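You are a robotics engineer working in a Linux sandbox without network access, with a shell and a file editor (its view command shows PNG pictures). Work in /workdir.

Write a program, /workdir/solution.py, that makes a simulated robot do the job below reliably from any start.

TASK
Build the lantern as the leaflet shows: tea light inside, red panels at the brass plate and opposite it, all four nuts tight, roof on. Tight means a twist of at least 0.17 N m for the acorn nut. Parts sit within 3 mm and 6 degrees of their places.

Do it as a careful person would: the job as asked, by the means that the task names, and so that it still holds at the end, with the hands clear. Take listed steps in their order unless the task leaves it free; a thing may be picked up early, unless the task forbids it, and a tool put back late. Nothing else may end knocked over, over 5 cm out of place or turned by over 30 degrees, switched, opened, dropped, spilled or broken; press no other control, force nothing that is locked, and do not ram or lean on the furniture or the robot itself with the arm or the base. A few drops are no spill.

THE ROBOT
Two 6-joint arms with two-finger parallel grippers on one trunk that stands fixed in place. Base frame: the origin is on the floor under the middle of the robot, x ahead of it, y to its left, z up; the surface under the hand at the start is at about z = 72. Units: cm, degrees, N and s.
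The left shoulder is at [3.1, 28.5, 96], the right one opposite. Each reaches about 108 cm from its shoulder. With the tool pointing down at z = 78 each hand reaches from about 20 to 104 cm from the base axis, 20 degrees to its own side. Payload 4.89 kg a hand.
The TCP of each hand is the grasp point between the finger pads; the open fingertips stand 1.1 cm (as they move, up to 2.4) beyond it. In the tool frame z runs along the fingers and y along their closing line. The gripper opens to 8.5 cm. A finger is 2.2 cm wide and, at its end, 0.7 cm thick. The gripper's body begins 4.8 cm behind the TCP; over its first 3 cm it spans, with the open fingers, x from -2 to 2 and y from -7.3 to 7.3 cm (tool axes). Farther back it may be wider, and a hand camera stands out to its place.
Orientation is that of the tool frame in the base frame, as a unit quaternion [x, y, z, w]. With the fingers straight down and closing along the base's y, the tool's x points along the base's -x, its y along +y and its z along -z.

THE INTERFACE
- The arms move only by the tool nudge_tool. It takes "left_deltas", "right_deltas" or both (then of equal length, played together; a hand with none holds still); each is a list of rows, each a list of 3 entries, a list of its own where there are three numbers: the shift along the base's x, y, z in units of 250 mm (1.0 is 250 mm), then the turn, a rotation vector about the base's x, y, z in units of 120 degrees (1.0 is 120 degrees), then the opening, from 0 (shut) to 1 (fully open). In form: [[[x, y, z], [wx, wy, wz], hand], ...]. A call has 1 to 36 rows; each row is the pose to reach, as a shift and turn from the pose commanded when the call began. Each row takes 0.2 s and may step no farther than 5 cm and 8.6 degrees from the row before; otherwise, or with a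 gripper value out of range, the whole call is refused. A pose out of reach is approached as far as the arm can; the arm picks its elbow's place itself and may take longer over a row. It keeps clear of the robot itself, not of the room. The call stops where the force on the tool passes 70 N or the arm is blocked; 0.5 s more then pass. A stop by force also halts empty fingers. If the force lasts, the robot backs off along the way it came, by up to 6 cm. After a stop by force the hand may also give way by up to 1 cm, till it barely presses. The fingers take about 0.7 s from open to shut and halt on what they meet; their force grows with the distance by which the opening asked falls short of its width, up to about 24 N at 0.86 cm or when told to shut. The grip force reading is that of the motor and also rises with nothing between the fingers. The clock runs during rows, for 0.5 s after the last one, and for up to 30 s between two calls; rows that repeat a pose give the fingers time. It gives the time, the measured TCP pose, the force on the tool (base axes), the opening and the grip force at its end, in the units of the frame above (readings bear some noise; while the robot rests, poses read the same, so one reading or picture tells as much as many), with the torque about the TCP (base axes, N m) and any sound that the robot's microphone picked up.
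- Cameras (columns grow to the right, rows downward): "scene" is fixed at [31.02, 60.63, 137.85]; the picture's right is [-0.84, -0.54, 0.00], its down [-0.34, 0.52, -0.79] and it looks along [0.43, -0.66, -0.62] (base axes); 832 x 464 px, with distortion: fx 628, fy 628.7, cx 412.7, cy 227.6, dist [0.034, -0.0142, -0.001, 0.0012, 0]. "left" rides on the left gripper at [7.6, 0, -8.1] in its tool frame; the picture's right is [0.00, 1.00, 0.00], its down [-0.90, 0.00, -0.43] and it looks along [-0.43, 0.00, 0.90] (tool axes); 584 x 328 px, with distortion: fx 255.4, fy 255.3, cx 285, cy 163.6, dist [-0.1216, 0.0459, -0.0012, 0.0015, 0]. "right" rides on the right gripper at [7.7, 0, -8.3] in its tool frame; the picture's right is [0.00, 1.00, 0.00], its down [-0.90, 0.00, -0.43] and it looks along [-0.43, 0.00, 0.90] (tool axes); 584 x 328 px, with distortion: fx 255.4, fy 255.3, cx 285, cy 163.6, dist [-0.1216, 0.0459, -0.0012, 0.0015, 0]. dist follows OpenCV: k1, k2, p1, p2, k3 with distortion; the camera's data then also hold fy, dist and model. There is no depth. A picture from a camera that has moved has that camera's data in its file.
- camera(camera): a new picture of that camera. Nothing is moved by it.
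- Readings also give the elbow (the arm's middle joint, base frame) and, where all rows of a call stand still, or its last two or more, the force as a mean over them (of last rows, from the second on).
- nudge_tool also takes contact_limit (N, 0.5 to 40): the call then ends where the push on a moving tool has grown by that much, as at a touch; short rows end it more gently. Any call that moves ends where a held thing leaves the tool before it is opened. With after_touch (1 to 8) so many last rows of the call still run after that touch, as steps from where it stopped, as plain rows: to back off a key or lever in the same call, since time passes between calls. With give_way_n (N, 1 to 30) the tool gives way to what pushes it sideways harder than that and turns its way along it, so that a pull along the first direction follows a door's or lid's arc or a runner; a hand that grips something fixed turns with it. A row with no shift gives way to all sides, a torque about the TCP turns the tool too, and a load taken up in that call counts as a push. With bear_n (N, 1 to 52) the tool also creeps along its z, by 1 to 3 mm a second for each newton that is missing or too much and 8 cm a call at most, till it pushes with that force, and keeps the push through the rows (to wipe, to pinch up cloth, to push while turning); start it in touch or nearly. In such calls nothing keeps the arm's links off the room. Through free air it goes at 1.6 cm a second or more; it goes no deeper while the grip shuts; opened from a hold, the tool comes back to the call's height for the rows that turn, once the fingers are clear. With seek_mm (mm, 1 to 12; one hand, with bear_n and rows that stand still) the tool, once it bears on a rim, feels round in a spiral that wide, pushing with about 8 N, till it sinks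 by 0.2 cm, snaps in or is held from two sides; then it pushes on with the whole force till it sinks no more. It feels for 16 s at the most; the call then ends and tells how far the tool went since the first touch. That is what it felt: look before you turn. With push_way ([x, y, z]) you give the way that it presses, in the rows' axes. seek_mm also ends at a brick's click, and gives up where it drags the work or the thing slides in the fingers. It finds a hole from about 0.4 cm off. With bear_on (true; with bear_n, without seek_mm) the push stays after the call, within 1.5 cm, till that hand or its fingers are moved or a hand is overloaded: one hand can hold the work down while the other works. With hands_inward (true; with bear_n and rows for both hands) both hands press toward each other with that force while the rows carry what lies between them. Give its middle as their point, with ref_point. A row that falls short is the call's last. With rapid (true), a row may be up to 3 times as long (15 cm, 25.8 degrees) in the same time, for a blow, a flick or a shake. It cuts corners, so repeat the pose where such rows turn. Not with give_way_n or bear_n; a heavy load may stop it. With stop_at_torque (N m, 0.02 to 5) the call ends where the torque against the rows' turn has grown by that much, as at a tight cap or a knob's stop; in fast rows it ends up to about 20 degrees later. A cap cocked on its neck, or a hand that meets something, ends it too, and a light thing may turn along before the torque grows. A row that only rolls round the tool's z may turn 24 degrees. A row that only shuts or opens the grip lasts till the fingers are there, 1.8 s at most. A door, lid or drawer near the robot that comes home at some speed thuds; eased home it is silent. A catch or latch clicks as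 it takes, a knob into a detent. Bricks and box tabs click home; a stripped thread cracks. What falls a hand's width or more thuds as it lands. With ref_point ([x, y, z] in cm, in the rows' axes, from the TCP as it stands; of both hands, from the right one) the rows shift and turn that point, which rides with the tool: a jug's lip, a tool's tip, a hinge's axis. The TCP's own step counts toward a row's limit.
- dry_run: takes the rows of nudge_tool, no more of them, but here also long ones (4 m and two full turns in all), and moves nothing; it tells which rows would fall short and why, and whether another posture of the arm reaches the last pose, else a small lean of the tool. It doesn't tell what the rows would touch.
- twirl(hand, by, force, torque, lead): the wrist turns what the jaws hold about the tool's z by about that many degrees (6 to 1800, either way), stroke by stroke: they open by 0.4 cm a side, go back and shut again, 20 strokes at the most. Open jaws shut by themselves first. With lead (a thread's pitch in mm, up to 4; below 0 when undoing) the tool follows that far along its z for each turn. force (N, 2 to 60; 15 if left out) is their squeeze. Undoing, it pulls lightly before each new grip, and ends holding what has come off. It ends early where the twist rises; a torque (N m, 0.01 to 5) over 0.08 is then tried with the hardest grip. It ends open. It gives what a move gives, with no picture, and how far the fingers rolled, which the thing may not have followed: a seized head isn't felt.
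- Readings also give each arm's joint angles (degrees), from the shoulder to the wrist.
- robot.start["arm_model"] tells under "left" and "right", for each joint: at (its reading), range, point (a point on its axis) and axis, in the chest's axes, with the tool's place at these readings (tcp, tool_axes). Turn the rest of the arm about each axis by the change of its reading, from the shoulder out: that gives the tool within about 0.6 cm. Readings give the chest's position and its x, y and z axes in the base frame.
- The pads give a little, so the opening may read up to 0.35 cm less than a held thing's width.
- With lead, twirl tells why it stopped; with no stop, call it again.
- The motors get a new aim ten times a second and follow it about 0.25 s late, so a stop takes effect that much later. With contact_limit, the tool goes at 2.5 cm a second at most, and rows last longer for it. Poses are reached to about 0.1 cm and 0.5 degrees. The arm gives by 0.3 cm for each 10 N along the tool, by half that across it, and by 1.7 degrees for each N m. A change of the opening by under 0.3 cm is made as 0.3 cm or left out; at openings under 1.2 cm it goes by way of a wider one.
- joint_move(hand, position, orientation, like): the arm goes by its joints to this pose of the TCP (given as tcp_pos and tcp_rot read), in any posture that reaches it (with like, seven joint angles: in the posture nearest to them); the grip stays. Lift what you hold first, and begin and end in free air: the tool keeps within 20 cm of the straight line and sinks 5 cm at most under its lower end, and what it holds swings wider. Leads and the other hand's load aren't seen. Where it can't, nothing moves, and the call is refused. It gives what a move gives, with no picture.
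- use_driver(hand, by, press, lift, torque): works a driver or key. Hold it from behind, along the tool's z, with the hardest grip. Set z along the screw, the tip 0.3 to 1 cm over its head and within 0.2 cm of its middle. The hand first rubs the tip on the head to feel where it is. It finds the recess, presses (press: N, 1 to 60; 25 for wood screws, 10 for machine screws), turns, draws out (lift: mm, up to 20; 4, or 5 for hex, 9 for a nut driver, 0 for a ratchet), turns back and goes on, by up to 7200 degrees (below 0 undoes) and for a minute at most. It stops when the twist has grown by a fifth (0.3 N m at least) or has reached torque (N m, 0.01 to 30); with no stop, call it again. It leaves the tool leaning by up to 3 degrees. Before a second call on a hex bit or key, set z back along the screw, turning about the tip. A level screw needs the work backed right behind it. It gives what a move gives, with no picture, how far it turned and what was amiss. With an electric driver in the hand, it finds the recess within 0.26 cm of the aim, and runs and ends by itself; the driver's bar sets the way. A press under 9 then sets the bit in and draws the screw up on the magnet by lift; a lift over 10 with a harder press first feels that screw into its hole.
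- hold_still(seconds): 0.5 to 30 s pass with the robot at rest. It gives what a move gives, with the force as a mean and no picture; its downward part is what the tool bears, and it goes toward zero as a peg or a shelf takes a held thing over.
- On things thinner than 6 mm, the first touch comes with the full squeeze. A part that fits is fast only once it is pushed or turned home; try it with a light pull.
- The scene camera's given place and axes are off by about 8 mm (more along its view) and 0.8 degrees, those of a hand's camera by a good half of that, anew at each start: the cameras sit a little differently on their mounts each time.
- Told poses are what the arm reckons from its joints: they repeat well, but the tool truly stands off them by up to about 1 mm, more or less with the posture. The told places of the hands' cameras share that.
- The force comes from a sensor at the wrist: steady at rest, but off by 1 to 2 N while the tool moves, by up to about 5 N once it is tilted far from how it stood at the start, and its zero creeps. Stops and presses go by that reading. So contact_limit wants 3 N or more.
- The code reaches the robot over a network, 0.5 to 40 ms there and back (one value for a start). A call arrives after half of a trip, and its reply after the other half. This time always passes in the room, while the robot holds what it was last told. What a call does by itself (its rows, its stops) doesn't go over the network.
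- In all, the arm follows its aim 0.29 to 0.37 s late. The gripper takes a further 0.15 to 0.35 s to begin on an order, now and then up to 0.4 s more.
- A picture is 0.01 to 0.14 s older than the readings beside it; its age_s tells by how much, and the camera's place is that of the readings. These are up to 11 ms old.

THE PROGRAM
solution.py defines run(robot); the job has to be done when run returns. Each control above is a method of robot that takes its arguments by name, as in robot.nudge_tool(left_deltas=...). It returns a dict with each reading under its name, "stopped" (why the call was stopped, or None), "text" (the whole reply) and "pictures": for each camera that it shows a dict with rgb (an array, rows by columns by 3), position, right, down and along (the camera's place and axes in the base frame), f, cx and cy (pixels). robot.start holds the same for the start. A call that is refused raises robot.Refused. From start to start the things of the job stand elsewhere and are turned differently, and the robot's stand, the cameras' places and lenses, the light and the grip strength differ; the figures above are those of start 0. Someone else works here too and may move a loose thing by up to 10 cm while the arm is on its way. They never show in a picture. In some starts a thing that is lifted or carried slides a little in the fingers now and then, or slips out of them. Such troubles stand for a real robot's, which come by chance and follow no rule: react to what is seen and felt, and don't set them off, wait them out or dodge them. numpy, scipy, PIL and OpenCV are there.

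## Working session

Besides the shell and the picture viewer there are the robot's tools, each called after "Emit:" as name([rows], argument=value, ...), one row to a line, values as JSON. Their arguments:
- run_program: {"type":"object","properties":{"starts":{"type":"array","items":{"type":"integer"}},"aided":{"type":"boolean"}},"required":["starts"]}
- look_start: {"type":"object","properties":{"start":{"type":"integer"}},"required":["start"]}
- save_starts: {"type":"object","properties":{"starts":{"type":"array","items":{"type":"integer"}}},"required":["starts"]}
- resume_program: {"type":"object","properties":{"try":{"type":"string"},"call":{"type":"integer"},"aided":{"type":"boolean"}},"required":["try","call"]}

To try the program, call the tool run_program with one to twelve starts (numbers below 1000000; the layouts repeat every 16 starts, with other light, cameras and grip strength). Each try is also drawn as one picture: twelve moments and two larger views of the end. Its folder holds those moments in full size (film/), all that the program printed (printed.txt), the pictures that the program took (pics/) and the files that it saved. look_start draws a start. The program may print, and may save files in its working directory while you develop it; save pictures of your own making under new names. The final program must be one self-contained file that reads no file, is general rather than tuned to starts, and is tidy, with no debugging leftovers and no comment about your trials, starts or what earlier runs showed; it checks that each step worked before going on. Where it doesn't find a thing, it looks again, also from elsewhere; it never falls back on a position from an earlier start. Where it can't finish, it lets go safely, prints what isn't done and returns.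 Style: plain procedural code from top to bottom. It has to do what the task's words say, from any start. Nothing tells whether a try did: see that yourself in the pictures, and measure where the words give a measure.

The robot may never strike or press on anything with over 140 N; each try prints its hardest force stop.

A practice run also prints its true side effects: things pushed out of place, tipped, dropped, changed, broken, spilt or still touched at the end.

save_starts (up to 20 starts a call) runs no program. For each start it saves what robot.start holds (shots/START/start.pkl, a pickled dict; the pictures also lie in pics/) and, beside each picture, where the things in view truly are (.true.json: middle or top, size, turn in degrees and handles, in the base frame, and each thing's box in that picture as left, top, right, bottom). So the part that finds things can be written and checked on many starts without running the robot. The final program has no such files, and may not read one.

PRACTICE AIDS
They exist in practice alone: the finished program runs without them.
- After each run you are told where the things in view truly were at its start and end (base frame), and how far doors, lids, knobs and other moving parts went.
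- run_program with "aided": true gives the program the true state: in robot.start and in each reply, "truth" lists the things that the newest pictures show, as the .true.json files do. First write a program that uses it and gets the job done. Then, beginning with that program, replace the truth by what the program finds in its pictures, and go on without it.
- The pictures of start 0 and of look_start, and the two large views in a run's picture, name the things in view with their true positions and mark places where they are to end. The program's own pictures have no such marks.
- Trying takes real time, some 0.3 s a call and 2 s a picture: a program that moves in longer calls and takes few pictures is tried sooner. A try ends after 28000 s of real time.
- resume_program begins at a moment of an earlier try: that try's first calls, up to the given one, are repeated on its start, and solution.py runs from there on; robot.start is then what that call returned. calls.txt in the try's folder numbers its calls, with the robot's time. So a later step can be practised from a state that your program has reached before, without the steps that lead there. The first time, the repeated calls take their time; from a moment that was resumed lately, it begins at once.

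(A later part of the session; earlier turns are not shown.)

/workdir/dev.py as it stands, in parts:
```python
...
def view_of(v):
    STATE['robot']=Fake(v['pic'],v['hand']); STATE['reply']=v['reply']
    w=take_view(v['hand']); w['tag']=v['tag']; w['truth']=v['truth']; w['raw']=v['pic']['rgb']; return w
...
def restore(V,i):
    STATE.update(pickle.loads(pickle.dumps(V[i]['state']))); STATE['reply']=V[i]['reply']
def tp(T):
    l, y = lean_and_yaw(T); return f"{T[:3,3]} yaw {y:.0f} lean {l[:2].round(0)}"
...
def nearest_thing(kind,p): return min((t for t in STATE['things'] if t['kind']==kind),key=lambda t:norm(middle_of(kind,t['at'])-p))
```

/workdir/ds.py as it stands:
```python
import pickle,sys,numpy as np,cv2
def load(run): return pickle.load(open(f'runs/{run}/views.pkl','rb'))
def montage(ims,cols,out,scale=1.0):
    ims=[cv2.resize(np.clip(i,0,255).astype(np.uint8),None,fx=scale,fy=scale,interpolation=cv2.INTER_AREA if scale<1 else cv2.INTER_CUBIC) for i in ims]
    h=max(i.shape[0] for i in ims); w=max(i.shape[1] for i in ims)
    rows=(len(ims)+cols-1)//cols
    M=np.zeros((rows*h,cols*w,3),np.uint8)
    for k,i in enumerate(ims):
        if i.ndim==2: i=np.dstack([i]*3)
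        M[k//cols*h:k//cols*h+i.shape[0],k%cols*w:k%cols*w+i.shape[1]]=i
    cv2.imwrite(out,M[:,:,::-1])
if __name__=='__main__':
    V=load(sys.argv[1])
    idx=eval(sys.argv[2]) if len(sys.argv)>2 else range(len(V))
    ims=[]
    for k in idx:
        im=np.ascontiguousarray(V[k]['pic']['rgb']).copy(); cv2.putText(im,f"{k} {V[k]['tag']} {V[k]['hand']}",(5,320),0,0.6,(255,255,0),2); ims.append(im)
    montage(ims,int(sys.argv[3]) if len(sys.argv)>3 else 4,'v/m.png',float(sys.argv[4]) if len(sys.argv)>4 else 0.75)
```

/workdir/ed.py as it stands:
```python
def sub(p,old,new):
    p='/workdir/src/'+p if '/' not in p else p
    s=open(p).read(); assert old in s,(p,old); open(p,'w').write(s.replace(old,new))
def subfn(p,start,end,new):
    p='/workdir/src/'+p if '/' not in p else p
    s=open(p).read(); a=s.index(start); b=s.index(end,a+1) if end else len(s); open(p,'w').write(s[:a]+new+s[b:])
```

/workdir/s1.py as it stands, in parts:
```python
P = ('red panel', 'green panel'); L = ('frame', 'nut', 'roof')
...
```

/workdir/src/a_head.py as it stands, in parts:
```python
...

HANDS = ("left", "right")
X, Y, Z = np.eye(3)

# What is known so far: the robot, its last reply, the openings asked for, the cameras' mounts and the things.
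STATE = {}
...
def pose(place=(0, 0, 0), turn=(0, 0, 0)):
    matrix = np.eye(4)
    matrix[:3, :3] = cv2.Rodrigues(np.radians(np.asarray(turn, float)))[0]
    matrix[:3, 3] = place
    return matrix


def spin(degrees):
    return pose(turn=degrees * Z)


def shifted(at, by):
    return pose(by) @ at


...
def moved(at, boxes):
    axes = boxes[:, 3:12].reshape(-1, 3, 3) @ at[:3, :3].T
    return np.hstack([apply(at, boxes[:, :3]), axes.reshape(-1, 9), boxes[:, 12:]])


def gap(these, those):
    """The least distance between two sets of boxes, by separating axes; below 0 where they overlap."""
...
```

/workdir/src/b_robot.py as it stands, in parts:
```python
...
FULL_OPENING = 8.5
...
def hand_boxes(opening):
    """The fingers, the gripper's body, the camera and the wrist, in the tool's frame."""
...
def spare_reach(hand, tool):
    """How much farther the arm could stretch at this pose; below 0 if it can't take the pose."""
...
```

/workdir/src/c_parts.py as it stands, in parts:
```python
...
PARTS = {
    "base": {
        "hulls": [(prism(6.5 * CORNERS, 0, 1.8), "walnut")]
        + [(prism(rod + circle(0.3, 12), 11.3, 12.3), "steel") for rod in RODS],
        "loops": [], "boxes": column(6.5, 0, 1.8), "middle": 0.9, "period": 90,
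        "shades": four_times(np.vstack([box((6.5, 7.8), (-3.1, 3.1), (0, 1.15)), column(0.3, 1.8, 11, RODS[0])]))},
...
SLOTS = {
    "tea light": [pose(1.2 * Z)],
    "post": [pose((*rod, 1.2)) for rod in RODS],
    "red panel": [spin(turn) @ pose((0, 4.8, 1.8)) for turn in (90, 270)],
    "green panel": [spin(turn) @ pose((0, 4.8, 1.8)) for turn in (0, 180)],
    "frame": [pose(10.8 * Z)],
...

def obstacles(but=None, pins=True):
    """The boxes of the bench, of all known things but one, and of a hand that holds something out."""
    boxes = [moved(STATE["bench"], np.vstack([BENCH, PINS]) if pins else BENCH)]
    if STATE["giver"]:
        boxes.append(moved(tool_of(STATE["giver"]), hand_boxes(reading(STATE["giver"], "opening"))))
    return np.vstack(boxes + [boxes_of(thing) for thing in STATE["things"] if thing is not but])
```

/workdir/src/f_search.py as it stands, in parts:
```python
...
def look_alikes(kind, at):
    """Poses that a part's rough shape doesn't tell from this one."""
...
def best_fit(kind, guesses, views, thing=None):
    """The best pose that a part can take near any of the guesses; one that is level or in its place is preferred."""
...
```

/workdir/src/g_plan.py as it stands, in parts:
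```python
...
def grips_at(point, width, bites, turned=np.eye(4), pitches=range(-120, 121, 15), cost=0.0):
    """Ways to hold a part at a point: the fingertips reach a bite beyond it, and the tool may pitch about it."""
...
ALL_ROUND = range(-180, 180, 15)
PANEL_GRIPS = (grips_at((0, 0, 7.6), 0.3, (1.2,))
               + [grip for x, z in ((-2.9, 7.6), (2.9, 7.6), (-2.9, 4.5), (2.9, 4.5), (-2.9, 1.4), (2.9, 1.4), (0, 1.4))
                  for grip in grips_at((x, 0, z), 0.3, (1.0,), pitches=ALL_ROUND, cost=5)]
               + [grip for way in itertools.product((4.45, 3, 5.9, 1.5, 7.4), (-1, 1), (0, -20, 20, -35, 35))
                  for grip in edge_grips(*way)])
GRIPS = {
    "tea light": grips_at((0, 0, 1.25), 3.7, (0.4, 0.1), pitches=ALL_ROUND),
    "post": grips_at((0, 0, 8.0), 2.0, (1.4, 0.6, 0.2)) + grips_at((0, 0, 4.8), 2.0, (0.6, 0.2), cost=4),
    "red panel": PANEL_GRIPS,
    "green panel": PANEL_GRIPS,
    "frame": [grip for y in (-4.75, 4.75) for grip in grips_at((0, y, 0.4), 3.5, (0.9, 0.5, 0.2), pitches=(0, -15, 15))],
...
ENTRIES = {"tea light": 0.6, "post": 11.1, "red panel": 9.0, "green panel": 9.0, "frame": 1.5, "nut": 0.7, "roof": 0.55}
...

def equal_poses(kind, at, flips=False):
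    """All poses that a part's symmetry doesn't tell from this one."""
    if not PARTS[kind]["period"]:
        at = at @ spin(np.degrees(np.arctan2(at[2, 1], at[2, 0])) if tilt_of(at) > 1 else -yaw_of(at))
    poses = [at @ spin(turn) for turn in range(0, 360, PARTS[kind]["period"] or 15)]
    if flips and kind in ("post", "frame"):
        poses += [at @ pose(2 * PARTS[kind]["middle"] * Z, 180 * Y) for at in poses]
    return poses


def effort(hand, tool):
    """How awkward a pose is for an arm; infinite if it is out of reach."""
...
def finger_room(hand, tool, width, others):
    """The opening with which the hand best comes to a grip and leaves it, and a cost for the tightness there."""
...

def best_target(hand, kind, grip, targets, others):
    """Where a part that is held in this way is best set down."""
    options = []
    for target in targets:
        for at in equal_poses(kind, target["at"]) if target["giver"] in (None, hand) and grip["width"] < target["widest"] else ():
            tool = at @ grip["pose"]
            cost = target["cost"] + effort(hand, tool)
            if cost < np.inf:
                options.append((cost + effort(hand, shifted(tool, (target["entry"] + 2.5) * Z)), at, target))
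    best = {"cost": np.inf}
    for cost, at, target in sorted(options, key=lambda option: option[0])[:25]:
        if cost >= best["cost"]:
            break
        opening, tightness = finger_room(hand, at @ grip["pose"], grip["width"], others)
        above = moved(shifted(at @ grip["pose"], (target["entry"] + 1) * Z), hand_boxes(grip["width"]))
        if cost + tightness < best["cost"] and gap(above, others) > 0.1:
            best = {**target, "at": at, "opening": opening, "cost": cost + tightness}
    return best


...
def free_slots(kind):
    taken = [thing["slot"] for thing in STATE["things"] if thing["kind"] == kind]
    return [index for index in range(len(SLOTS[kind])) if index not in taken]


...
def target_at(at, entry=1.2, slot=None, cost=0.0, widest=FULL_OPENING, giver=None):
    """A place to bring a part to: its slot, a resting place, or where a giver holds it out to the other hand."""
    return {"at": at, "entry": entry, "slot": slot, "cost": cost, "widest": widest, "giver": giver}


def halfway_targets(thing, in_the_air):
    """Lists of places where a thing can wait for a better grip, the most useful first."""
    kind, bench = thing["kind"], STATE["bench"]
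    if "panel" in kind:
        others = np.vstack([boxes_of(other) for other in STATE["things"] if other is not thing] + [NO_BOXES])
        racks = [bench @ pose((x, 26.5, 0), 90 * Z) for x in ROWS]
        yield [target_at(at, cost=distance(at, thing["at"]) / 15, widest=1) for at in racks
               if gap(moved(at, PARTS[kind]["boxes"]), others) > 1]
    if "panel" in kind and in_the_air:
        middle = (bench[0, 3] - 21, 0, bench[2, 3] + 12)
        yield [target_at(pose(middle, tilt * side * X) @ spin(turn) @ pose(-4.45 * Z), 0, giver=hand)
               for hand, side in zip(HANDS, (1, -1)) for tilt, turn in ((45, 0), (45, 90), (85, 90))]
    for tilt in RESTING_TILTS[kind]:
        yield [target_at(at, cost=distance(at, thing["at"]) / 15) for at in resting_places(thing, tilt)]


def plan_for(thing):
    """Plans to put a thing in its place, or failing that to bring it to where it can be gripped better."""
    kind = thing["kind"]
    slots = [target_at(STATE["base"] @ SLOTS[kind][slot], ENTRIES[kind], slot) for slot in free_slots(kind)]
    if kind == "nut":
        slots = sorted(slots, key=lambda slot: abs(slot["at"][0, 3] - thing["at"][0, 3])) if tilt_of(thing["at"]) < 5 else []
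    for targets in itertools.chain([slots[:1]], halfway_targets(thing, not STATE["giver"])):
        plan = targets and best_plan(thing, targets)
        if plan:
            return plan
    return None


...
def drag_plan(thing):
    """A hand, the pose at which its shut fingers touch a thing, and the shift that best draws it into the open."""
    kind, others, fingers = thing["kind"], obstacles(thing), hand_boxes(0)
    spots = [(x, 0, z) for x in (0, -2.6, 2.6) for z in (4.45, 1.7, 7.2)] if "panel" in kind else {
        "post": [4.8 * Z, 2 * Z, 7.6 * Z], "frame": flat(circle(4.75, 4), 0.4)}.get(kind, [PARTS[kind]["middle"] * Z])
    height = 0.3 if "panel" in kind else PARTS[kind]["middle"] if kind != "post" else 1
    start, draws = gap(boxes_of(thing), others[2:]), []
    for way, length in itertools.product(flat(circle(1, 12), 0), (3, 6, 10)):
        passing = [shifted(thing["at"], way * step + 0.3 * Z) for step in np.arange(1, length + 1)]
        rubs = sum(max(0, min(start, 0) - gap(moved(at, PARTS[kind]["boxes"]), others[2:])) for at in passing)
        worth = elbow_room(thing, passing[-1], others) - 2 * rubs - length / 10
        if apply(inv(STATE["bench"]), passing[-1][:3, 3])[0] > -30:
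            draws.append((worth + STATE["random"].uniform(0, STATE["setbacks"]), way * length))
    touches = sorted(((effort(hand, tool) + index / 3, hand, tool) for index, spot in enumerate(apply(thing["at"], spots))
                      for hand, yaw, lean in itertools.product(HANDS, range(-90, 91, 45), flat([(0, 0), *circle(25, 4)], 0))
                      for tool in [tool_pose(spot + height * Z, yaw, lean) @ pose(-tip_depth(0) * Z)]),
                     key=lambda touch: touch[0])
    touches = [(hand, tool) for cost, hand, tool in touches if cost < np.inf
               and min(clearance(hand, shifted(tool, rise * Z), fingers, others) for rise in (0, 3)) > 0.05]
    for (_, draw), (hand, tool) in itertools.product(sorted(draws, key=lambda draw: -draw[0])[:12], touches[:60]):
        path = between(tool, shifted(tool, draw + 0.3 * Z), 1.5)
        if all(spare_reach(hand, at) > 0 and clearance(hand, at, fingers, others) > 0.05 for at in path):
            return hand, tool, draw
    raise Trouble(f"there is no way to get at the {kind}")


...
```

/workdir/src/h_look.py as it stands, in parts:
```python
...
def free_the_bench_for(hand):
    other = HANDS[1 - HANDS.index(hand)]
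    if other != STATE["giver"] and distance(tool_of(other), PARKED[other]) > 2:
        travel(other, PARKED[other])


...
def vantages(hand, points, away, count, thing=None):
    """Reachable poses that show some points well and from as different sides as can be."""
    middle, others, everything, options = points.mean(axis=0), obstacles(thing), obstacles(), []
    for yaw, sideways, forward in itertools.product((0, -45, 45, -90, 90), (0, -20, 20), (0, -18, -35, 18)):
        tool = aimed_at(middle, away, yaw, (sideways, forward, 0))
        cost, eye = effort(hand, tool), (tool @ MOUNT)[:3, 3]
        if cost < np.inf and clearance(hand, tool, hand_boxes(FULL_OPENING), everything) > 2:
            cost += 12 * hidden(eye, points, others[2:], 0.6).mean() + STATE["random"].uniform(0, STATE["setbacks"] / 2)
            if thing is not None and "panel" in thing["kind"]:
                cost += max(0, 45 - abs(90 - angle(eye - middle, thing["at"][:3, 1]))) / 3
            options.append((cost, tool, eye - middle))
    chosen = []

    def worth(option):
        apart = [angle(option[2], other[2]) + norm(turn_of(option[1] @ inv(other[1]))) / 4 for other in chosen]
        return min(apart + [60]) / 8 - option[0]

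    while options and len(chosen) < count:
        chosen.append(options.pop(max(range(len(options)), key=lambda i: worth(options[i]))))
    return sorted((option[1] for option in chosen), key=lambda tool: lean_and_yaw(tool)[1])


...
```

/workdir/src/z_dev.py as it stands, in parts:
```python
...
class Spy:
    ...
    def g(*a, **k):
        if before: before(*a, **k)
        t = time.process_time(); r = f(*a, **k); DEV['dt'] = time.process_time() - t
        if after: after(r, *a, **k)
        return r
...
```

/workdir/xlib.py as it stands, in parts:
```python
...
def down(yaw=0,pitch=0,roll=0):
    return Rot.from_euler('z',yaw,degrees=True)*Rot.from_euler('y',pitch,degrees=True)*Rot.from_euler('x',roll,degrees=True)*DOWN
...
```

```bash
cd /workdir && cat src/z_dev.py s1.py t17.py t7.py mk.py build.sh lg.sh ed.py; cat dev.py
```

```text
# ======== development hooks (not part of the final file)
import os, pickle, time, traceback, functools
np.set_printoptions(precision=2, suppress=True, linewidth=200)
DEV = {"views": [], "truth": [], "depth": 0, "t0": time.time()}
KIND = {'acorn nut': ('nut', 1.2), 'electric tea light': ('tea light', 1.85), 'grooved post': ('post', 4.8), 'star panel': ('red panel', 4.45),
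        'tree panel': ('green panel', 4.45), 'lantern roof': ('roof', 2.5), 'top frame': ('frame', .4), 'lantern base': ('base', 6.15)}
def log(*a):
    with open('log.txt', 'a') as f: print(f"[{STATE['reply']['time_s']:.0f}s c{DEV.get('calls',0)} v{len(DEV['views'])}]" + ' ' * DEV['depth'], *a, file=f)
def vs_truth(kind, at):
    c = apply(at, dict(KIND.values())[kind] * Z)
    T = [t for t in DEV['truth'] if KIND.get(t['name'], [0])[0] == kind]
    out = f"{c} tilt {tilt_of(at):.0f} yaw {yaw_of(at):.1f}"
    if T:
        t = min(T, key=lambda t: norm(c - t['centre'])); out += f" err {c - t['centre']} true tilt {t['tilt']} yaw {t['yaw']}"
    return out
def tp(T):
    l, y = lean_and_yaw(T); return f"{T[:3,3]} yaw {y:.0f} lean {l[:2].round(0)}"
class Spy:
    def __init__(s, robot): s.r = robot; s.start = robot.start; s.Refused = robot.Refused
    def __getattr__(s, name):
        def call(**k):
            r = getattr(s.r, name)(**k); DEV['calls'] = DEV.get('calls', 0) + 1
            if 'truth' in r and name == 'camera': DEV['truth'] = r['truth']
            if name == 'camera': DEV['pic'] = r['pictures'][k['camera']]
            elif 'leant on' in r['text']: log('LEANT', [l for l in r['text'].split('\n') if 'leant' in l])
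            elif r['stopped'] or 'seek_mm' in k or 'stop_at_torque' in k:
                h = 'left' if 'left_deltas' in k else 'right'; STATE['reply'] = r
                log('  >', *(f'{a[:7]}={b}' for a, b in k.items() if 'deltas' not in a and a != 'push_way'), str(r['stopped']).split('): ')[-1].split(';')[0].replace('the force on the tool changed by as much as was asked', 'touch')[:70], tp(tool_of(h)), 'F', reading(h, 'ft_force'), 'T', reading(h, 'ft_torque'), 'o', reading(h, 'opening'))
            return r
        return call
def hook(name, after=None, before=None):
    f = globals()[name]
    @functools.wraps(f)
    def g(*a, **k):
        if before: before(*a, **k)
        t = time.process_time(); r = f(*a, **k); DEV['dt'] = time.process_time() - t
        if after: after(r, *a, **k)
        return r
    globals()[name] = g
def snapshot():
    return {k: pickle.loads(pickle.dumps(v)) for k, v in STATE.items() if k not in ('robot', 'reply')}
def _view(w, hand):
    DEV['views'].append(dict(hand=hand, pic=DEV['pic'], truth=DEV['truth'], tag=DEV.get('tag', ''), call=DEV['calls'], state=snapshot(),
                             reply={k: v for k, v in STATE['reply'].items() if k not in ('pictures', 'truth')}))
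hook('take_view', _view)
for n in ('calibrate', 'survey', 'inspect', 'pick', 'line_up'): hook(n, before=lambda *a, n=n, **k: DEV.update(tag=n))
hook('calibrate', lambda r, h, v: log('calibrated', h, vs_truth('base', STATE['bench']), STATE['mount_error'][h][:3, 3], turn_of(STATE['mount_error'][h]), 'pine', STATE['pine'][h]))
hook('survey', lambda r, k: log('survey', f"{DEV['dt']:.0f}s", 'missing', [k for k in SLOTS if missing(k)], '; '.join(f"{t['kind']} {middle_of(t['kind'],t['at']).round(1)} t{tilt_of(t['at']):.0f}" for t in STATE['things'] if t['slot'] is None)))
hook('inspect', lambda r, t: log('inspected', t['kind'], r[0]['hand'], f"q {DEV['q']:.2f}", vs_truth(t['kind'], t['at']), 'slot', seated_slot(t)))
hook('best_fit', lambda r, *a: DEV.update(q=r[1]))
hook('drag_plan', lambda r, t: log('drag', r[0], tp(r[1]), r[2], f"{DEV['dt']:.1f}s"))
hook('slow_stroke', lambda r, h, p, a, w: log(f'slow {w:.2f}', np.array(r), ' '.join(f'{100*x:.0f}' for x in DEV.pop('tw'))))
hook('plan_for', lambda p, t: log('NO PLAN') if p is None else log('plan', f"{DEV['dt']:.1f}s", p['hand'], f"cost {p['cost']:.1f} w {p['grip']['width']} o {p['opening']:.1f}/{p['target']['opening']:.1f}", tp(p['at'] @ p['grip']['pose']), '-> slot', p['target']['slot'], p['target']['giver'] or '', tp(p['target']['at'] @ p['grip']['pose'])))
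hook('pick', lambda r, t, p, v: log('picked', 'o', reading(p['hand'], 'opening'), 'grip', reading(p['hand'], 'gripper_force')))
hook('line_up', lambda r, h, t, g: log('lined', vs_truth(t['kind'], tool_of(h) @ t['in_hand']), '| moved in hand', (tool_of(h) @ (t['in_hand'] - DEV['ih']))[:3, 3], f"bq {DEV.get('bq', 0):.2f}", 'target shift', (r @ t['in_hand'] - g['at'])[:3, 3]), lambda h, t, g: DEV.update(ih=t['in_hand']))
hook('stroke_plan', lambda r, n: log('strokes', r[0], tp(r[1]), r[2], f"{DEV['dt']:.1f}s"))
hook('tighten', lambda r, n: log('tight'))
hook('twist_on', lambda r, h, p: DEV.setdefault('tw', []).append(round(float(r), 2)))
def _trouble(self, text): Exception.__init__(self, text); log('TROUBLE', text, '<', ' < '.join(f.name for f in traceback.extract_stack()[-2:-9:-1] if f.name != 'g'))
Trouble.__init__ = _trouble
SCEN = {}
_travel, _free_slots = travel, free_slots
def travel(hand, goal, held=None):
    todo = held is not None and DEV['scen'].get('drop', {}).get(held['kind'])
    key = todo and (held['kind'], len(free_slots(held['kind'])))
    part = todo.pop(0) if todo and key not in DEV else None
    DEV[key if todo is not None and key else 0] = 1
    if part is None: return _travel(hand, goal, held)
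    real = globals()['follow']
    def cut(hand, path, **k):
        globals()['follow'] = real; n = max(2, int(len(path) * part)); real(hand, path[:n])
        log('DEV DROP', held['kind'], 'from', middle_of(held['kind'], tool_of(hand) @ held['in_hand']))
        set_opening(hand, min(8.5, held['grip']['width'] + .6)); set_opening(hand, 0); return 'dev drop'
    globals()['follow'] = cut
    return _travel(hand, goal, held)
def free_slots(kind): return [] if kind in DEV['scen'].get('skip', ()) else _free_slots(kind)
hook('reach_over_edges', lambda r, h, t, o: log('over edges', tp(tool_of(h)), 'planned', tp(t), 'F', reading(h, 'ft_force')))
hook('start_thread', lambda r, h, n, s, z: log('thread', r, 'dz', (tool_of(h) - s)[:3, 3], 'F', reading(h, 'ft_force')))
hook('set_aside', before=lambda h, t: log('set aside', t['kind']))
_fit = fit
def fit(kind, *a, **k):
    r = _fit(kind, *a, **k)
    if kind == 'base': DEV['bq'] = r[1]
    return r
def resumed(name, index, robot):
    STATE.update(pickle.load(open(f'/workdir/runs/{name}/views.pkl', 'rb'))[index]['state']); STATE.update(robot=robot, reply=robot.start)
_run = run
def run(robot):
    DEV['scen'] = SCEN.get(int(os.getcwd().split('start')[-1]), {}); STATE['reply'] = robot.start; log('scenario', DEV['scen'], os.getcwd())
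    try: (globals().get('dev_run') or _run)(Spy(robot))
    except Exception: log('CRASH', traceback.format_exc())
    finally:
        log('end', f"{time.time() - DEV['t0']:.0f}s real"); pickle.dump(DEV['views'], open('views.pkl', 'wb'))
P = ('red panel', 'green panel'); L = ('frame', 'nut', 'roof')
SCEN = {12: dict(skip=('tea light', *P), drop={'nut': [None, .5, None, .8]}), 8: dict(skip=('tea light', *P), drop={'nut': [.9, .6], 'roof': [.85]}),
        1: dict(skip=('tea light', *L), drop={'red panel': [.55, .3], 'green panel': [.3, .7]}),
        9: dict(skip=('tea light', *L), drop={'red panel': [.15, .6], 'green panel': [.75, .45]}),
        5: dict(skip=L, drop={'red panel': [.85, .45], 'green panel': [.6, .95]}),
        13: dict(skip=('tea light', *L), drop={'red panel': [.4, .75], 'green panel': [.2, .5]})}
from dev import *
for run,i,kind,c in (('020_start1',67,'red panel',(69,24.2,74.2)),('020_start5',147,'green panel',(86.3,27.7,77)),('020_start13',139,'green panel',(86.7,31.8,73.6))):
    V=load(run); restore(V,i); W=[view_of(V[j]) for j in (i-1,i)]; th=nearest_thing(kind,np.array(c)); th['at'],q=best_fit(kind,look_alikes(kind,th['at']),W,th)
    def show(p): print('  ',p['hand'], f"cost {p['cost']:.1f} w {p['grip']['width']} pt {p['grip']['point']}", tp(p['at'] @ p['grip']['pose']), '-> slot', p['target']['slot'],p['target'].get('giver'), tp(p['target']['at'] @ p['grip']['pose']))
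    t0=time.time(); p=plan_for(th); print(run,q,time.time()-t0)
    t0=time.time(); r=drag_plan(th); print('   drag',r[0],tp(r[1]),r[2],time.time()-t0)
    if p:
        show(p)
        if p['target']['giver']:
            T=p['target']['at']@p['grip']['pose']; h=p['hand']
            STATE['reply']=dict(STATE['reply']); STATE['reply'].update({h+'_tcp_pos':T[:3,3],h+'_tcp_rot':Rotation.from_matrix(T[:3,:3]).as_quat(),h+'_opening':p['grip']['width']}); STATE['giver']=h; th['at']=p['target']['at']
            show(plan_for(th))
exec(open('dev.py').read())
def tp(T):
    l, y = lean_and_yaw(T); return f"{T[:3,3]} yaw {y:.0f} lean {l[:2].round(0)}"
for s in map(int,sys.argv[1:]):
    W,B=views_of(s); set_pine(W,B); T=[t for t in things_of(W) if t['name'] in KIND and 'base' not in t['name']]
    STATE.update(bench=B,base=B,things=[],setbacks=0,random=np.random.default_rng(0),hand='right')
    for t in T:
        k=KIND[t['name']][0]; th={'kind':k,'at':true_pose(t),'slot':None}
        if t['tilt']: th['at']=pose(t['centre'],-t['tilt']*Y if k!='nut' else t['tilt']*Y)@pose(-KIND[t['name']][1]*Z)
        STATE['things'].append(th)
    for kind in SLOTS:
        for th in sorted([t for t in STATE['things'] if t['kind']==kind],key=lambda t:t['at'][0,3]):
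            while th['slot'] is None:
                t0=time.time(); p=plan_for(th)
                print(s,kind,f"{time.time()-t0:.1f}s", p['hand'], f"cost {p['cost']:.1f} w {p['grip']['width']} o {p['opening']:.1f}/{p['target']['opening']:.1f}", tp(p['at'] @ p['grip']['pose']), '-> slot', p['target']['slot'], tp(p['target']['at'] @ p['grip']['pose']))
                th['at']=p['target']['at']; th['slot']=p['target']['slot']
            if kind=='nut': t0=time.time(); r=stroke_plan(th); print('   strokes',r[0],tp(r[1]),r[2],f"{time.time()-t0:.1f}s")
"""mk.py scen.py : dev build with scenarios"""
import sys,os
os.system('./build.sh '+(sys.argv[1] if len(sys.argv)>1 else ''))
#!/bin/bash
# build.sh [final | extra.py]
cd /workdir
if [ "$1" = final ]; then cat src/[a-x]*.py > solution.py; else cat src/[a-x]*.py src/z_dev.py $1 > solution.py; fi
python3 -m pyflakes solution.py 2>/dev/null; python3 -c "import solution"
#!/bin/bash
# lg.sh run from_s to_s : compact log
awk -v a=${2:-0} -v b=${3:-99999} '{t=substr($1,2)+0} t>=a && t<=b' runs/$1/log.txt | grep -v "stop_at=0.12 None\|  > contact=[45] touch\|  > stop_at=0.15 None\|^.\{,22\}tight$" | sed -e 's/; the commanded pose.*//' -e 's/ < .*//' -e 's/  */ /g' -e 's/\[ /[/g' -e 's/ \]/]/g' -e 's/-0\.\([] ]\)/0\1/g' -e 's/ 0\.\([] ]\)/ 0\1/g' -e 's/\[0\. /[0 /g' -e 's/ lean \[0 0\]//g' -e 's/ yaw [-0-9.]* err/ err/' -e 's/\(true tilt [0-9]*\) yaw [-0-9.]*/\1/' -e 's/ target shift.*//' | cut -c1-${4:-170}
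def sub(p,old,new):
    p='/workdir/src/'+p if '/' not in p else p
    s=open(p).read(); assert old in s,(p,old); open(p,'w').write(s.replace(old,new))
def subfn(p,start,end,new):
    p='/workdir/src/'+p if '/' not in p else p
    s=open(p).read(); a=s.index(start); b=s.index(end,a+1) if end else len(s); open(p,'w').write(s[:a]+new+s[b:])
import os,sys,pickle,time
for f in sorted(os.listdir('/workdir/src')):
    if f.endswith('.py') and f[0]<'y': exec(compile(open('/workdir/src/'+f).read(),f,'exec'))
from ds import load,montage
class Fake:
    def __init__(s,pic,hand): s.p={hand:pic}
    def camera(s,camera): return {'pictures':s.p}
def view_of(v):
    STATE['robot']=Fake(v['pic'],v['hand']); STATE['reply']=v['reply']
    w=take_view(v['hand']); w['tag']=v['tag']; w['truth']=v['truth']; w['raw']=v['pic']['rgb']; return w
STATE['mount_error']={h:np.eye(4) for h in HANDS}; STATE['giver']=None
np.set_printoptions(precision=2,suppress=True,linewidth=170)
def base_of(V):
    F=np.array([t for v in V for t in v['truth'] if 'frame' in t['name']][0]['centre']); B=F-[7,-27,0]; B[2]=72.9; return pose(B)
def overlay(view,items,zoom=3,half=None,blockers=NO_BOXES,edges=False,centre=None):
    kind,at=items[0]
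    c=project(view,apply(at,[PARTS[kind]['middle']*Z]) if centre is None else np.array([centre]))[0]
    if half is None: half=int(np.abs(project(view,apply(at,np.vstack([h for h,_ in PARTS[kind]['hulls']])))-c).max()+12)
    M=np.array([[zoom,0,(half-c[0])*zoom],[0,zoom,(half-c[1])*zoom]])
    im=cv2.warpAffine(np.ascontiguousarray(view['raw']),M,(int(2*half*zoom),)*2,flags=cv2.INTER_CUBIC)
    for kind,at in items:
        P,O,C=edge_points(view,kind,at,blockers)
        if not len(P): continue
        px=project(view,apply(at,P))
        for p in px@M[:,:2].T+M[:,2]: cv2.circle(im,tuple(np.round(p*8).astype(int)),8,(0,255,255),-1,cv2.LINE_AA,3)
        if edges:
            o,cl=find_edges(view,px,O,C,3)
            for p,w in zip((px+o[:,None]*O)@M[:,:2].T+M[:,2],cl):
                if w>.15: cv2.circle(im,tuple(np.round(p*8).astype(int)),8,(255,0,255),-1,cv2.LINE_AA,3)
    return im
def plane_view(view,at,xr,yr,ppc=20,grid=1,raw=True):
    """picture of plane z=0 of pose at; columns = x, rows = -y"""
    xs=np.arange(xr[0]*ppc,xr[1]*ppc+1)/ppc; ys=np.arange(yr[1]*ppc,yr[0]*ppc-1,-1)/ppc
    G=np.stack([*np.meshgrid(xs,ys),np.zeros((len(ys),len(xs)))],-1)
    px=project(view,apply(at,G.reshape(-1,3))).reshape(*G.shape[:2],2).astype(np.float32)
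    im=cv2.remap(np.ascontiguousarray(view['raw']),px,None,cv2.INTER_CUBIC)
    if grid:
        o=im.copy()
        for x in np.arange(np.ceil(xr[0]/grid)*grid,xr[1]+.01,grid):
            c=int(round((x-xr[0])*ppc)); cv2.line(o,(c,0),(c,len(ys)),(0,255,255),1); cv2.putText(im,f'{x:g}',(c-4,10),0,.33,(255,255,255),1)
        for y in np.arange(np.ceil(yr[0]/grid)*grid,yr[1]+.01,grid):
            r=int(round((yr[1]-y)*ppc)); cv2.line(o,(0,r),(len(xs),r),(0,255,255),1); cv2.putText(im,f'{y:g}',(0,r+3),0,.33,(255,255,255),1)
        im=cv2.addWeighted(im,.75,o,.25,0)
    return im
def views_of(s,run='016'):
    V=load(f'{run}_start{s}'); C=pickle.load(open('cal.pkl','rb'))
    for h in HANDS: STATE['mount_error'][h]=C[s,h]
    return [view_of(v) for v in V],base_of(V)
def crop(view,p,size,out=200):
    c=project(view,np.array([p],float))[0]; d=apply(inv(camera_of(view)),p)[2]
    half=size/2*255/d; z=out/2/half
    return cv2.warpAffine(np.ascontiguousarray(view['raw']),np.array([[z,0,(half-c[0])*z],[0,z,(half-c[1])*z]]),(out,out),flags=cv2.INTER_CUBIC)
def things_of(W):
    T=[]
    for w in W:
        for t in w['truth']:
            if 'centre' in t and not any(t['name']==u['name'] and norm(np.subtract(t['centre'],u['centre']))<.5 for u in T): T.append(t)
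    return T
def best_views(W,p,n):
    ok=[w for w in W if in_sight(w,np.array([p],float)+1.3*np.vstack([np.eye(3),-np.eye(3)]),NO_BOXES).all()]
    return sorted(ok,key=lambda w:norm(camera_of(w)[:3,3]-p))[:n]
KIND={'acorn nut':('nut',1.2),'electric tea light':('tea light',1.85),'grooved post':('post',4.8),'star panel':('red panel',4.45),'tree panel':('green panel',4.45),'lantern roof':('roof',2.5),'top frame':('frame',.4),'lantern base':('base',6.15)}
def true_pose(t): return pose(t['centre'],t['yaw']*Z)@pose(-KIND[t['name']][1]*Z)
def set_pine(W,B):
    STATE['pine']={}
    for h in HANDS:
        P=apply(B,[[x,y,0] for x in np.arange(-10.5,14,1) for y in (-10,10)])
        w=[w for w in W if w['hand']==h][0]; STATE['pine'][h]=np.median(sample(w['rgb'],project(w,P)[None])[0],axis=0)
CLEATS=np.vstack([moved(spin(t),box((6.5,7.8),(-3.1,3.1),(0,1.15))) for t in (0,90,180,270)]+[column(.3,1.8,11,r) for r in RODS])
def restore(V,i):
    STATE.update(pickle.loads(pickle.dumps(V[i]['state']))); STATE['reply']=V[i]['reply']
def tp(T):
    l, y = lean_and_yaw(T); return f"{T[:3,3]} yaw {y:.0f} lean {l[:2].round(0)}"
def vs_truth(kind, at, truth):
    c = apply(at, dict(KIND.values())[kind] * Z)
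    T = [t for t in truth if KIND.get(t['name'], [0])[0] == kind]
    out = f"{c} tilt {tilt_of(at):.0f} yaw {yaw_of(at):.1f}"
    if T:
        t = min(T, key=lambda t: norm(c - t['centre'])); out += f" err {c - t['centre']} true tilt {t['tilt']} yaw {t['yaw']}"
    return out
def nearest_thing(kind,p): return min((t for t in STATE['things'] if t['kind']==kind),key=lambda t:norm(middle_of(kind,t['at'])-p))
```

```bash
cd /workdir && nproc && free -g | head -2 && cat > t18.py <<'EOF'
from dev import *
V=load('020_start5'); restore(V,147); th=nearest_thing('green panel',np.array((86.3,27.7,77))); kind=th['kind']
bench=STATE['bench']; middle=(bench[0,3]-21,0,bench[2,3]+12)
from multiprocessing import Pool
def job(a):
    gi,hand,tilt,turn=a; g=PANEL_GRIPS[gi]; side=1 if hand=='left' else -1
    STATE['giver']=None; STATE['setbacks']=0
    t=best_target(hand,kind,g,[target_at(pose(middle,tilt*side*X)@spin(turn)@pose(-4.45*Z),0,giver=hand)],obstacles(th))
    if t['cost']==np.inf: return None
    T=t['at']@g['pose']; STATE['reply']=dict(STATE['reply']); STATE['reply'].update({hand+'_tcp_pos':T[:3,3],hand+'_tcp_rot':Rotation.from_matrix(T[:3,:3]).as_quat(),hand+'_opening':g['width']}); STATE['giver']=hand
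    th['at']=t['at']; p=plan_for(th)
    way=g['pose'][:3,2].round(1)
    return (g['width'],tuple(g['point']),tuple(way),tilt,turn,round(t['cost'],1),None if p is None else (round(p['cost'],1),p['target']['slot'],round(p['target']['at'][2,2],1)))
G=[i for i,g in enumerate(PANEL_GRIPS) if gap(moved(g["pose"], hand_boxes(min(g["width"] + 1.2, FULL_OPENING))), PARTS[kind]["boxes"]) > 0 and (g['width']<1 and g['point'][0]>=0 and int(round(np.degrees(np.arctan2(g['pose'][0,2],g['pose'][2,2]))))%45==0 or g['width']>1 and abs(g['cost']-8-abs(g['point'][2]-4.45)/2)in(0,3.5) and g['pose'][1,2]>0)]
print(len(G))
with Pool(4) as P:
    for r in P.map(job,[(i,'left',a,b) for i in G for a,b in ((45,0),(45,90),(85,90))]):
        if r: print(*[np.array(x) if isinstance(x,tuple) and None not in x else x for x in r])
EOF
time timeout 550 python3 t18.py
```

```text
2
               total        used        free      shared  buff/cache   available
Mem:               3           0           3           0           0           3
26
0.3 [0.  0.  7.6] [1. 0. 0.] 45 90 9.0 None
0.3 [0.  0.  7.6] [1. 0. 0.] 85 90 6.5 None
0.3 [0.  0.  7.6] [ 0.7  0.  -0.7] 45 90 6.0 None
0.3 [0.  0.  7.6] [ 0.7  0.  -0.7] 85 90 8.9 None
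0.3 [0.  0.  7.6] [ 0.  0. -1.] 45 0 7.5 (np.float64(32.2), None, np.float64(-0.0))
0.3 [0.  0.  7.6] [ 0.  0. -1.] 45 90 9.1 None
0.3 [0.  0.  7.6] [-0.7  0.  -0.7] 45 90 6.0 None
0.3 [0.  0.  7.6] [-0.7  0.  -0.7] 85 90 8.9 None
0.3 [0.  0.  7.6] [-1.  0. -0.] 45 90 9.0 None
0.3 [0.  0.  7.6] [-1.  0. -0.] 85 90 6.5 None
0.3 [2.9 0.  7.6] [ 0.7  0.  -0.7] 45 90 6.2 None
0.3 [2.9 0.  7.6] [ 0.7  0.  -0.7] 85 90 8.9 None
0.3 [2.9 0.  7.6] [ 0.  0. -1.] 45 0 7.5 (np.float64(32.2), None, np.float64(-0.0))
0.3 [2.9 0.  7.6] [ 0.  0. -1.] 45 90 8.9 None
0.3 [2.9 0.  7.6] [-0.7  0.  -0.7] 45 90 5.8 None
0.3 [2.9 0.  7.6] [-0.7  0.  -0.7] 85 90 8.9 None
0.3 [2.9 0.  7.6] [-1.  0. -0.] 45 90 8.7 [9.3 1.  1. ]
0.3 [2.9 0.  7.6] [-1.  0. -0.] 85 90 6.4 None
0.3 [2.9 0.  7.6] [-0.7  0.   0.7] 85 90 9.3 None
0.3 [2.9 0.  4.5] [ 0.  0. -1.] 45 0 7.3 None
0.3 [2.9 0.  4.5] [ 0.  0. -1.] 45 90 8.7 None
0.3 [2.9 0.  4.5] [-0.7  0.  -0.7] 45 90 5.6 None
0.3 [2.9 0.  4.5] [-0.7  0.  -0.7] 85 90 8.6 None
0.3 [2.9 0.  4.5] [-1.  0. -0.] 45 90 8.5 [9.3 1.  1. ]
0.3 [2.9 0.  4.5] [-1.  0. -0.] 85 90 6.1 None
0.3 [2.9 0.  4.5] [-0.7  0.   0.7] 85 90 9.0 None
0.3 [2.9 0.  1.4] [0.7 0.  0.7] 85 90 8.8 [11.9  1.   1. ]
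0.3 [2.9 0.  1.4] [-0.7  0.  -0.7] 45 90 5.4 None
0.3 [2.9 0.  1.4] [-0.7  0.  -0.7] 85 90 8.2 None
0.3 [2.9 0.  1.4] [-1.  0. -0.] 45 90 8.3 [9.3 1.  1. ]
0.3 [2.9 0.  1.4] [-1.  0. -0.] 85 90 5.8 None
0.3 [2.9 0.  1.4] [-0.7  0.   0.7] 85 90 8.7 None
0.3 [0.  0.  1.4] [0.7 0.  0.7] 85 90 8.7 [11.9  1.   1. ]
0.3 [0.  0.  1.4] [1. 0. 0.] 45 90 8.5 [9.3 1.  1. ]
0.3 [0.  0.  1.4] [1. 0. 0.] 85 90 5.8 None
0.3 [0.  0.  1.4] [-1.  0. -0.] 45 90 8.5 [9.3 1.  1. ]
0.3 [0.  0.  1.4] [-1.  0. -0.] 85 90 5.8 None
0.3 [0.  0.  1.4] [-0.7  0.   0.7] 85 90 8.7 None
8.3 [0.   0.   4.45] [0. 1. 0.] 45 0 8.8 [8.5 1.  1. ]
real	0m9.074s
user	0m16.939s
sys	0m0.219s
```

```bash
cd /workdir && cat > /tmp/e.py <<'EOF'
import sys; sys.path.insert(0,'/workdir')
from ed import *
subfn('g_plan.py','def best_target(','def free_slots(','''def can_take_over(hand, kind, at, giving):
    """Whether a hand can grip the top of a panel that the other hand holds out."""
    tools = [at @ grip["pose"] for at in equal_poses(kind, at) for grip in TOP_GRIPS if grip["cost"] < 2]
    return any(effort(hand, tool) < np.inf and finger_room(hand, tool, 0.3, giving)[1] < np.inf for tool in tools)


def best_target(hand, kind, grip, targets, others):
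    """Where a part that is held in this way is best set down."""
    options = []
    for target in targets:
        suits = target["giver"] in (None, hand) and grip["width"] < target["widest"]
        for at in equal_poses(kind, target["at"]) if suits else ():
            tool = at @ grip["pose"]
            cost = target["cost"] + effort(hand, tool)
            if cost < np.inf:
                options.append((cost + effort(hand, shifted(tool, (target["entry"] + 2.5) * Z)), at, target))
    best, shape = {"cost": np.inf}, hand_boxes(grip["width"])
    for cost, at, target in sorted(options, key=lambda option: option[0])[:25]:
        if cost >= best["cost"]:
            break
        tool = at @ grip["pose"]
        opening, tightness = finger_room(hand, tool, grip["width"], others)
        above = moved(shifted(tool, (target["entry"] + 1) * Z), shape)
        if cost + tightness < best["cost"] and gap(above, others) > 0.1:
            if not target["giver"] or can_take_over(OTHER[hand], kind, at, moved(tool, shape)):
                best = {**target, "at": at, "opening": opening, "cost": cost + tightness}
    return best


def best_plan(thing, targets):
    """The best hand, grip and target for a thing, or None."""
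    kind, others, ends = thing["kind"], obstacles(thing), {}
    grips = [grip for grip in GRIPS[kind]
             if gap(moved(grip["pose"], hand_boxes(min(grip["width"] + 1.2, FULL_OPENING))), PARTS[kind]["boxes"]) > 0]
    options = [(grip["cost"] + effort(hand, at @ grip["pose"]) + whim(1), hand, at, i)
               for hand in HANDS if hand != STATE["giver"]
               for at in equal_poses(kind, thing["at"], True) for i, grip in enumerate(grips)]
    best = {"cost": np.inf}
    for cost, hand, at, i in sorted(options, key=lambda option: option[0]):
        if cost >= best["cost"]:
            break
        if (hand, i) not in ends:
            ends[hand, i] = best_target(hand, kind, grips[i], targets, others)
        cost, tool = cost + ends[hand, i]["cost"], at @ grips[i]["pose"]
        reach = min(spare_reach(hand, tool @ pose(-5 * Z)), spare_reach(hand, shifted(tool, 3 * Z)))
        if cost < best["cost"] and reach > -0.5:
            opening, tightness = finger_room(hand, tool, grips[i]["width"], others)
            if cost + tightness < best["cost"]:
                best = {"cost": cost + tightness, "hand": hand, "at": at, "grip": grips[i], "opening": opening,
                        "target": ends[hand, i]}
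    return best if best["cost"] < np.inf else None


''')
sub('g_plan.py','''PANEL_GRIPS = (grips_at((0, 0, 7.6), 0.3, (1.2,))
''','''TOP_GRIPS = grips_at((0, 0, 7.6), 0.3, (1.2,))
PANEL_GRIPS = (TOP_GRIPS
''')
sub('g_plan.py','''def equal_poses(''','''def whim(size):
    """A random cost that grows with each setback, so that what failed is not tried again in the same way."""
    return STATE["random"].uniform(0, size * STATE["setbacks"])


def equal_poses(''')
sub('g_plan.py','worth + STATE["random"].uniform(0, STATE["setbacks"])','worth + whim(1)')
sub('h_look.py','STATE["random"].uniform(0, STATE["setbacks"] / 2)','whim(0.5)')
sub('h_look.py','''    other = HANDS[1 - HANDS.index(hand)]
''','''    other = OTHER[hand]
''')
sub('a_head.py','HANDS = ("left", "right")\n','HANDS = ("left", "right")\nOTHER = dict(zip(HANDS, HANDS[::-1]))\n')
EOF
python3 /tmp/e.py && time python3 t17.py
```

```text
020_start1 0.9454273755820646 2.434112071990967
   drag left [68.98 24.26 76.79] yaw 0 lean [ 0. -0.] [-10.   0.   0.] 0.3723945617675781
020_start5 0.8164007111764638 0.6025073528289795
   drag left [86.27 27.74 79.72] yaw 0 lean [ 0. -0.] [-1.5 -2.6  0. ] 0.2434217929840088
   left cost 14.8 w 0.3 pt [-2.9  0.   1.4] [84.07 25.63 81.33] yaw 44 lean [-0. -0.] -> slot None left [60.04  3.41 88.89] yaw -90 lean [-5.  0.]Traceback (most recent call last):
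  File "/workdir/t17.py", line 12, in <module>
    show(plan_for(th))
    ~~~~^^^^^^^^^^^^^^
  File "/workdir/t17.py", line 4, in show
    def show(p): print('  ',p['hand'], f"cost {p['cost']:.1f} w {p['grip']['width']} pt {p['grip']['point']}", tp(p['at'] @ p['grip']['pose']), '-> slot', p['target']['slot'],p['target'].get('giver'), tp(p['target']['at'] @ p['grip']['pose']))
                            ~^^^^^^^^
TypeError: 'NoneType' object is not subscriptable

real	0m5.159s
user	0m5.114s
sys	0m0.228s
```

```bash
cd /workdir && cat > /tmp/e.py <<'EOF'
import sys; sys.path.insert(0,'/workdir')
from ed import *
subfn('g_plan.py','def can_take_over(','def best_target(','''def can_take_over(hand, kind, at, giving, others):
    """Whether a hand can grip the top of a panel that the other hand holds out, and then put it in its place."""
    return any(effort(hand, at @ grip["pose"]) < np.inf and spare_reach(hand, at @ grip["pose"] @ pose(-5 * Z)) > 0
               and finger_room(hand, at @ grip["pose"], 0.3, giving)[1] < np.inf
               and best_target(hand, kind, grip, slot_targets(kind)[:1], others)["cost"] < np.inf
               for at in equal_poses(kind, at) for grip in TOP_GRIPS)


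''')
sub('g_plan.py','can_take_over(OTHER[hand], kind, at, moved(tool, shape))','can_take_over(OTHER[hand], kind, at, moved(tool, shape), others)')
sub('g_plan.py','''    kind = thing["kind"]
    slots = [target_at(STATE["base"] @ SLOTS[kind][slot], ENTRIES[kind], slot) for slot in free_slots(kind)]
''','''    kind, slots = thing["kind"], slot_targets(thing["kind"])
''')
sub('g_plan.py','''def halfway_targets(''','''def slot_targets(kind):
    return [target_at(STATE["base"] @ SLOTS[kind][slot], ENTRIES[kind], slot) for slot in free_slots(kind)]


def halfway_targets(''')
EOF
python3 /tmp/e.py && time python3 t17.py
```

```text
020_start1 0.9454273755820646 2.6501224040985107
   drag left [68.98 24.26 76.79] yaw 0 lean [ 0. -0.] [-10.   0.   0.] 0.37949204444885254
020_start5 0.8164007111764638 1.0009679794311523
   drag left [86.27 27.74 79.72] yaw 0 lean [ 0. -0.] [-1.5 -2.6  0. ] 0.24691367149353027
   left cost 14.8 w 0.3 pt [-2.9  0.   1.4] [84.07 25.63 81.33] yaw 44 lean [-0. -0.] -> slot None left [60.04  3.41 88.89] yaw -90 lean [-5.  0.]Traceback (most recent call last):
  File "/workdir/t17.py", line 12, in <module>
    show(plan_for(th))
    ~~~~^^^^^^^^^^^^^^
  File "/workdir/t17.py", line 4, in show
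    def show(p): print('  ',p['hand'], f"cost {p['cost']:.1f} w {p['grip']['width']} pt {p['grip']['point']}", tp(p['at'] @ p['grip']['pose']), '-> slot', p['target']['slot'],p['target'].get('giver'), tp(p['target']['at'] @ p['grip']['pose']))
                            ~^^^^^^^^
TypeError: 'NoneType' object is not subscriptable

real	0m5.861s
user	0m5.847s
sys	0m0.213s
```

```bash
cd /workdir && cat > t19.py <<'EOF'
from dev import *
V=load('020_start5'); i=147; restore(V,i); W=[view_of(V[j]) for j in (i-1,i)]; th=nearest_thing('green panel',np.array((86.3,27.7,77))); kind=th['kind']
th['at'],q=best_fit(kind,look_alikes(kind,th['at']),W,th)
p=plan_for(th); T=p['target']['at']@p['grip']['pose']; giving=moved(T,hand_boxes(.3)); others=obstacles(th); hand='right'
for at in equal_poses(kind,p['target']['at']):
    for g in TOP_GRIPS:
        t=at@g['pose']
        if effort(hand,t)<np.inf:
            print(tp(t),g['cost'],finger_room(hand,t,.3,giving),best_target(hand,kind,g,slot_targets(kind)[:1],others)['cost'],best_target(hand,kind,g,slot_targets(kind)[:1],np.vstack([others,giving]))['cost'],gap(moved(g["pose"], hand_boxes(1.5)), PARTS[kind]["boxes"]))
EOF
python3 t19.py
```

```text
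[60.04 -2.46 86.14] yaw -90 lean [-35.   0.] 4.0 (None, inf) inf inf 0.0804690151066847
[60.04 -2.73 86.28] yaw -90 lean [-20.   0.] 3.5 (None, inf) inf inf 0.45000000000000007
[60.04 -3.04 86.35] yaw -90 lean [-5.  0.] 3.0 (None, inf) inf inf 0.44999999999999973
[60.04 -3.34 86.33] yaw -90 lean [10.  0.] 2.5 (None, inf) inf inf 0.44999999999999973
[60.04 -3.64 86.24] yaw -90 lean [25.  0.] 2.0 (None, inf) inf inf 0.44999999999999973
[60.04 -3.9  86.07] yaw -90 lean [40.  0.] 1.5 (2.6999999999999997, np.float64(0.6847224173590366)) inf inf 0.5301676923735421
[60.04 -4.11 85.85] yaw -90 lean [55.  0.] 1.0 (2.6999999999999997, 0) 6.392886763061896 inf 0.6
[60.04 -4.11 85.85] yaw 90 lean [55.  0.] 1.0 (2.6999999999999997, 0) inf inf 0.6
[60.04 -3.9  86.07] yaw 90 lean [40.  0.] 1.5 (2.6999999999999997, 0) inf inf 0.5301676923735421
[60.04 -3.64 86.24] yaw 90 lean [25.  0.] 2.0 (2.6999999999999997, 0) inf inf 0.44999999999999996
[60.04 -3.34 86.33] yaw 90 lean [10.  0.] 2.5 (None, inf) inf inf 0.4499999999999998
[60.04 -3.04 86.35] yaw 90 lean [-5.  0.] 3.0 (None, inf) inf inf 0.44999999999999973
[60.04 -2.73 86.28] yaw 90 lean [-20.   0.] 3.5 (None, inf) inf inf 0.44999999999999973
[60.04 -2.46 86.14] yaw 90 lean [-35.   0.] 4.0 (None, inf) inf inf 0.08046901510668647
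```

```bash
cd /workdir && cat > /tmp/e.py <<'EOF'
import sys; sys.path.insert(0,'/workdir')
from ed import *
sub('c_parts.py','def obstacles(but=None, pins=True):','def obstacles(but=None, pins=True, giver=True):')
sub('c_parts.py','    if STATE["giver"]:\n','    if giver and STATE["giver"]:\n')
sub('g_plan.py','ends[hand, i] = best_target(hand, kind, grips[i], targets, others)','ends[hand, i] = best_target(hand, kind, grips[i], targets, obstacles(thing, giver=False))')
EOF
python3 /tmp/e.py && time python3 t17.py
```

```text
020_start1 0.9454273755820646 2.6449990272521973
   drag left [68.98 24.26 76.79] yaw 0 lean [ 0. -0.] [-10.   0.   0.] 0.3721327781677246
020_start5 0.8164007111764638 1.0324013233184814
   drag left [86.27 27.74 79.72] yaw 0 lean [ 0. -0.] [-1.5 -2.6  0. ] 0.23994731903076172
   left cost 14.8 w 0.3 pt [-2.9  0.   1.4] [84.07 25.63 81.33] yaw 44 lean [-0. -0.] -> slot None left [60.04  3.41 88.89] yaw -90 lean [-5.  0.]
   right cost 11.9 w 0.3 pt [0.  0.  7.6] [60.04 -4.11 85.85] yaw -90 lean [55.  0.] -> slot 1 None [80.44  1.93 83.32] yaw -0 lean [ -0. -30.]
020_start13 0.8414977666917808 1.650501012802124
   drag left [86.72 31.74 76.39] yaw 0 lean [ 0. -0.] [-2.6  1.5  0. ] 0.25832700729370117
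   left cost 28.0 w 8.3 pt [0. 0. 3.] [86.28 30.84 75.05] yaw 73 lean [-20.  -2.] -> slot None left [50.05  1.64 85.21] yaw -90 lean [-25.   0.]
   right cost 9.2 w 0.3 pt [0.  0.  7.6] [50.05 -3.06 87.99] yaw -0 lean [45. -0.] -> slot 1 None [71.05  6.95 83.5 ] yaw -0 lean [-0.  0.]
real	0m7.728s
user	0m7.713s
sys	0m0.212s
```

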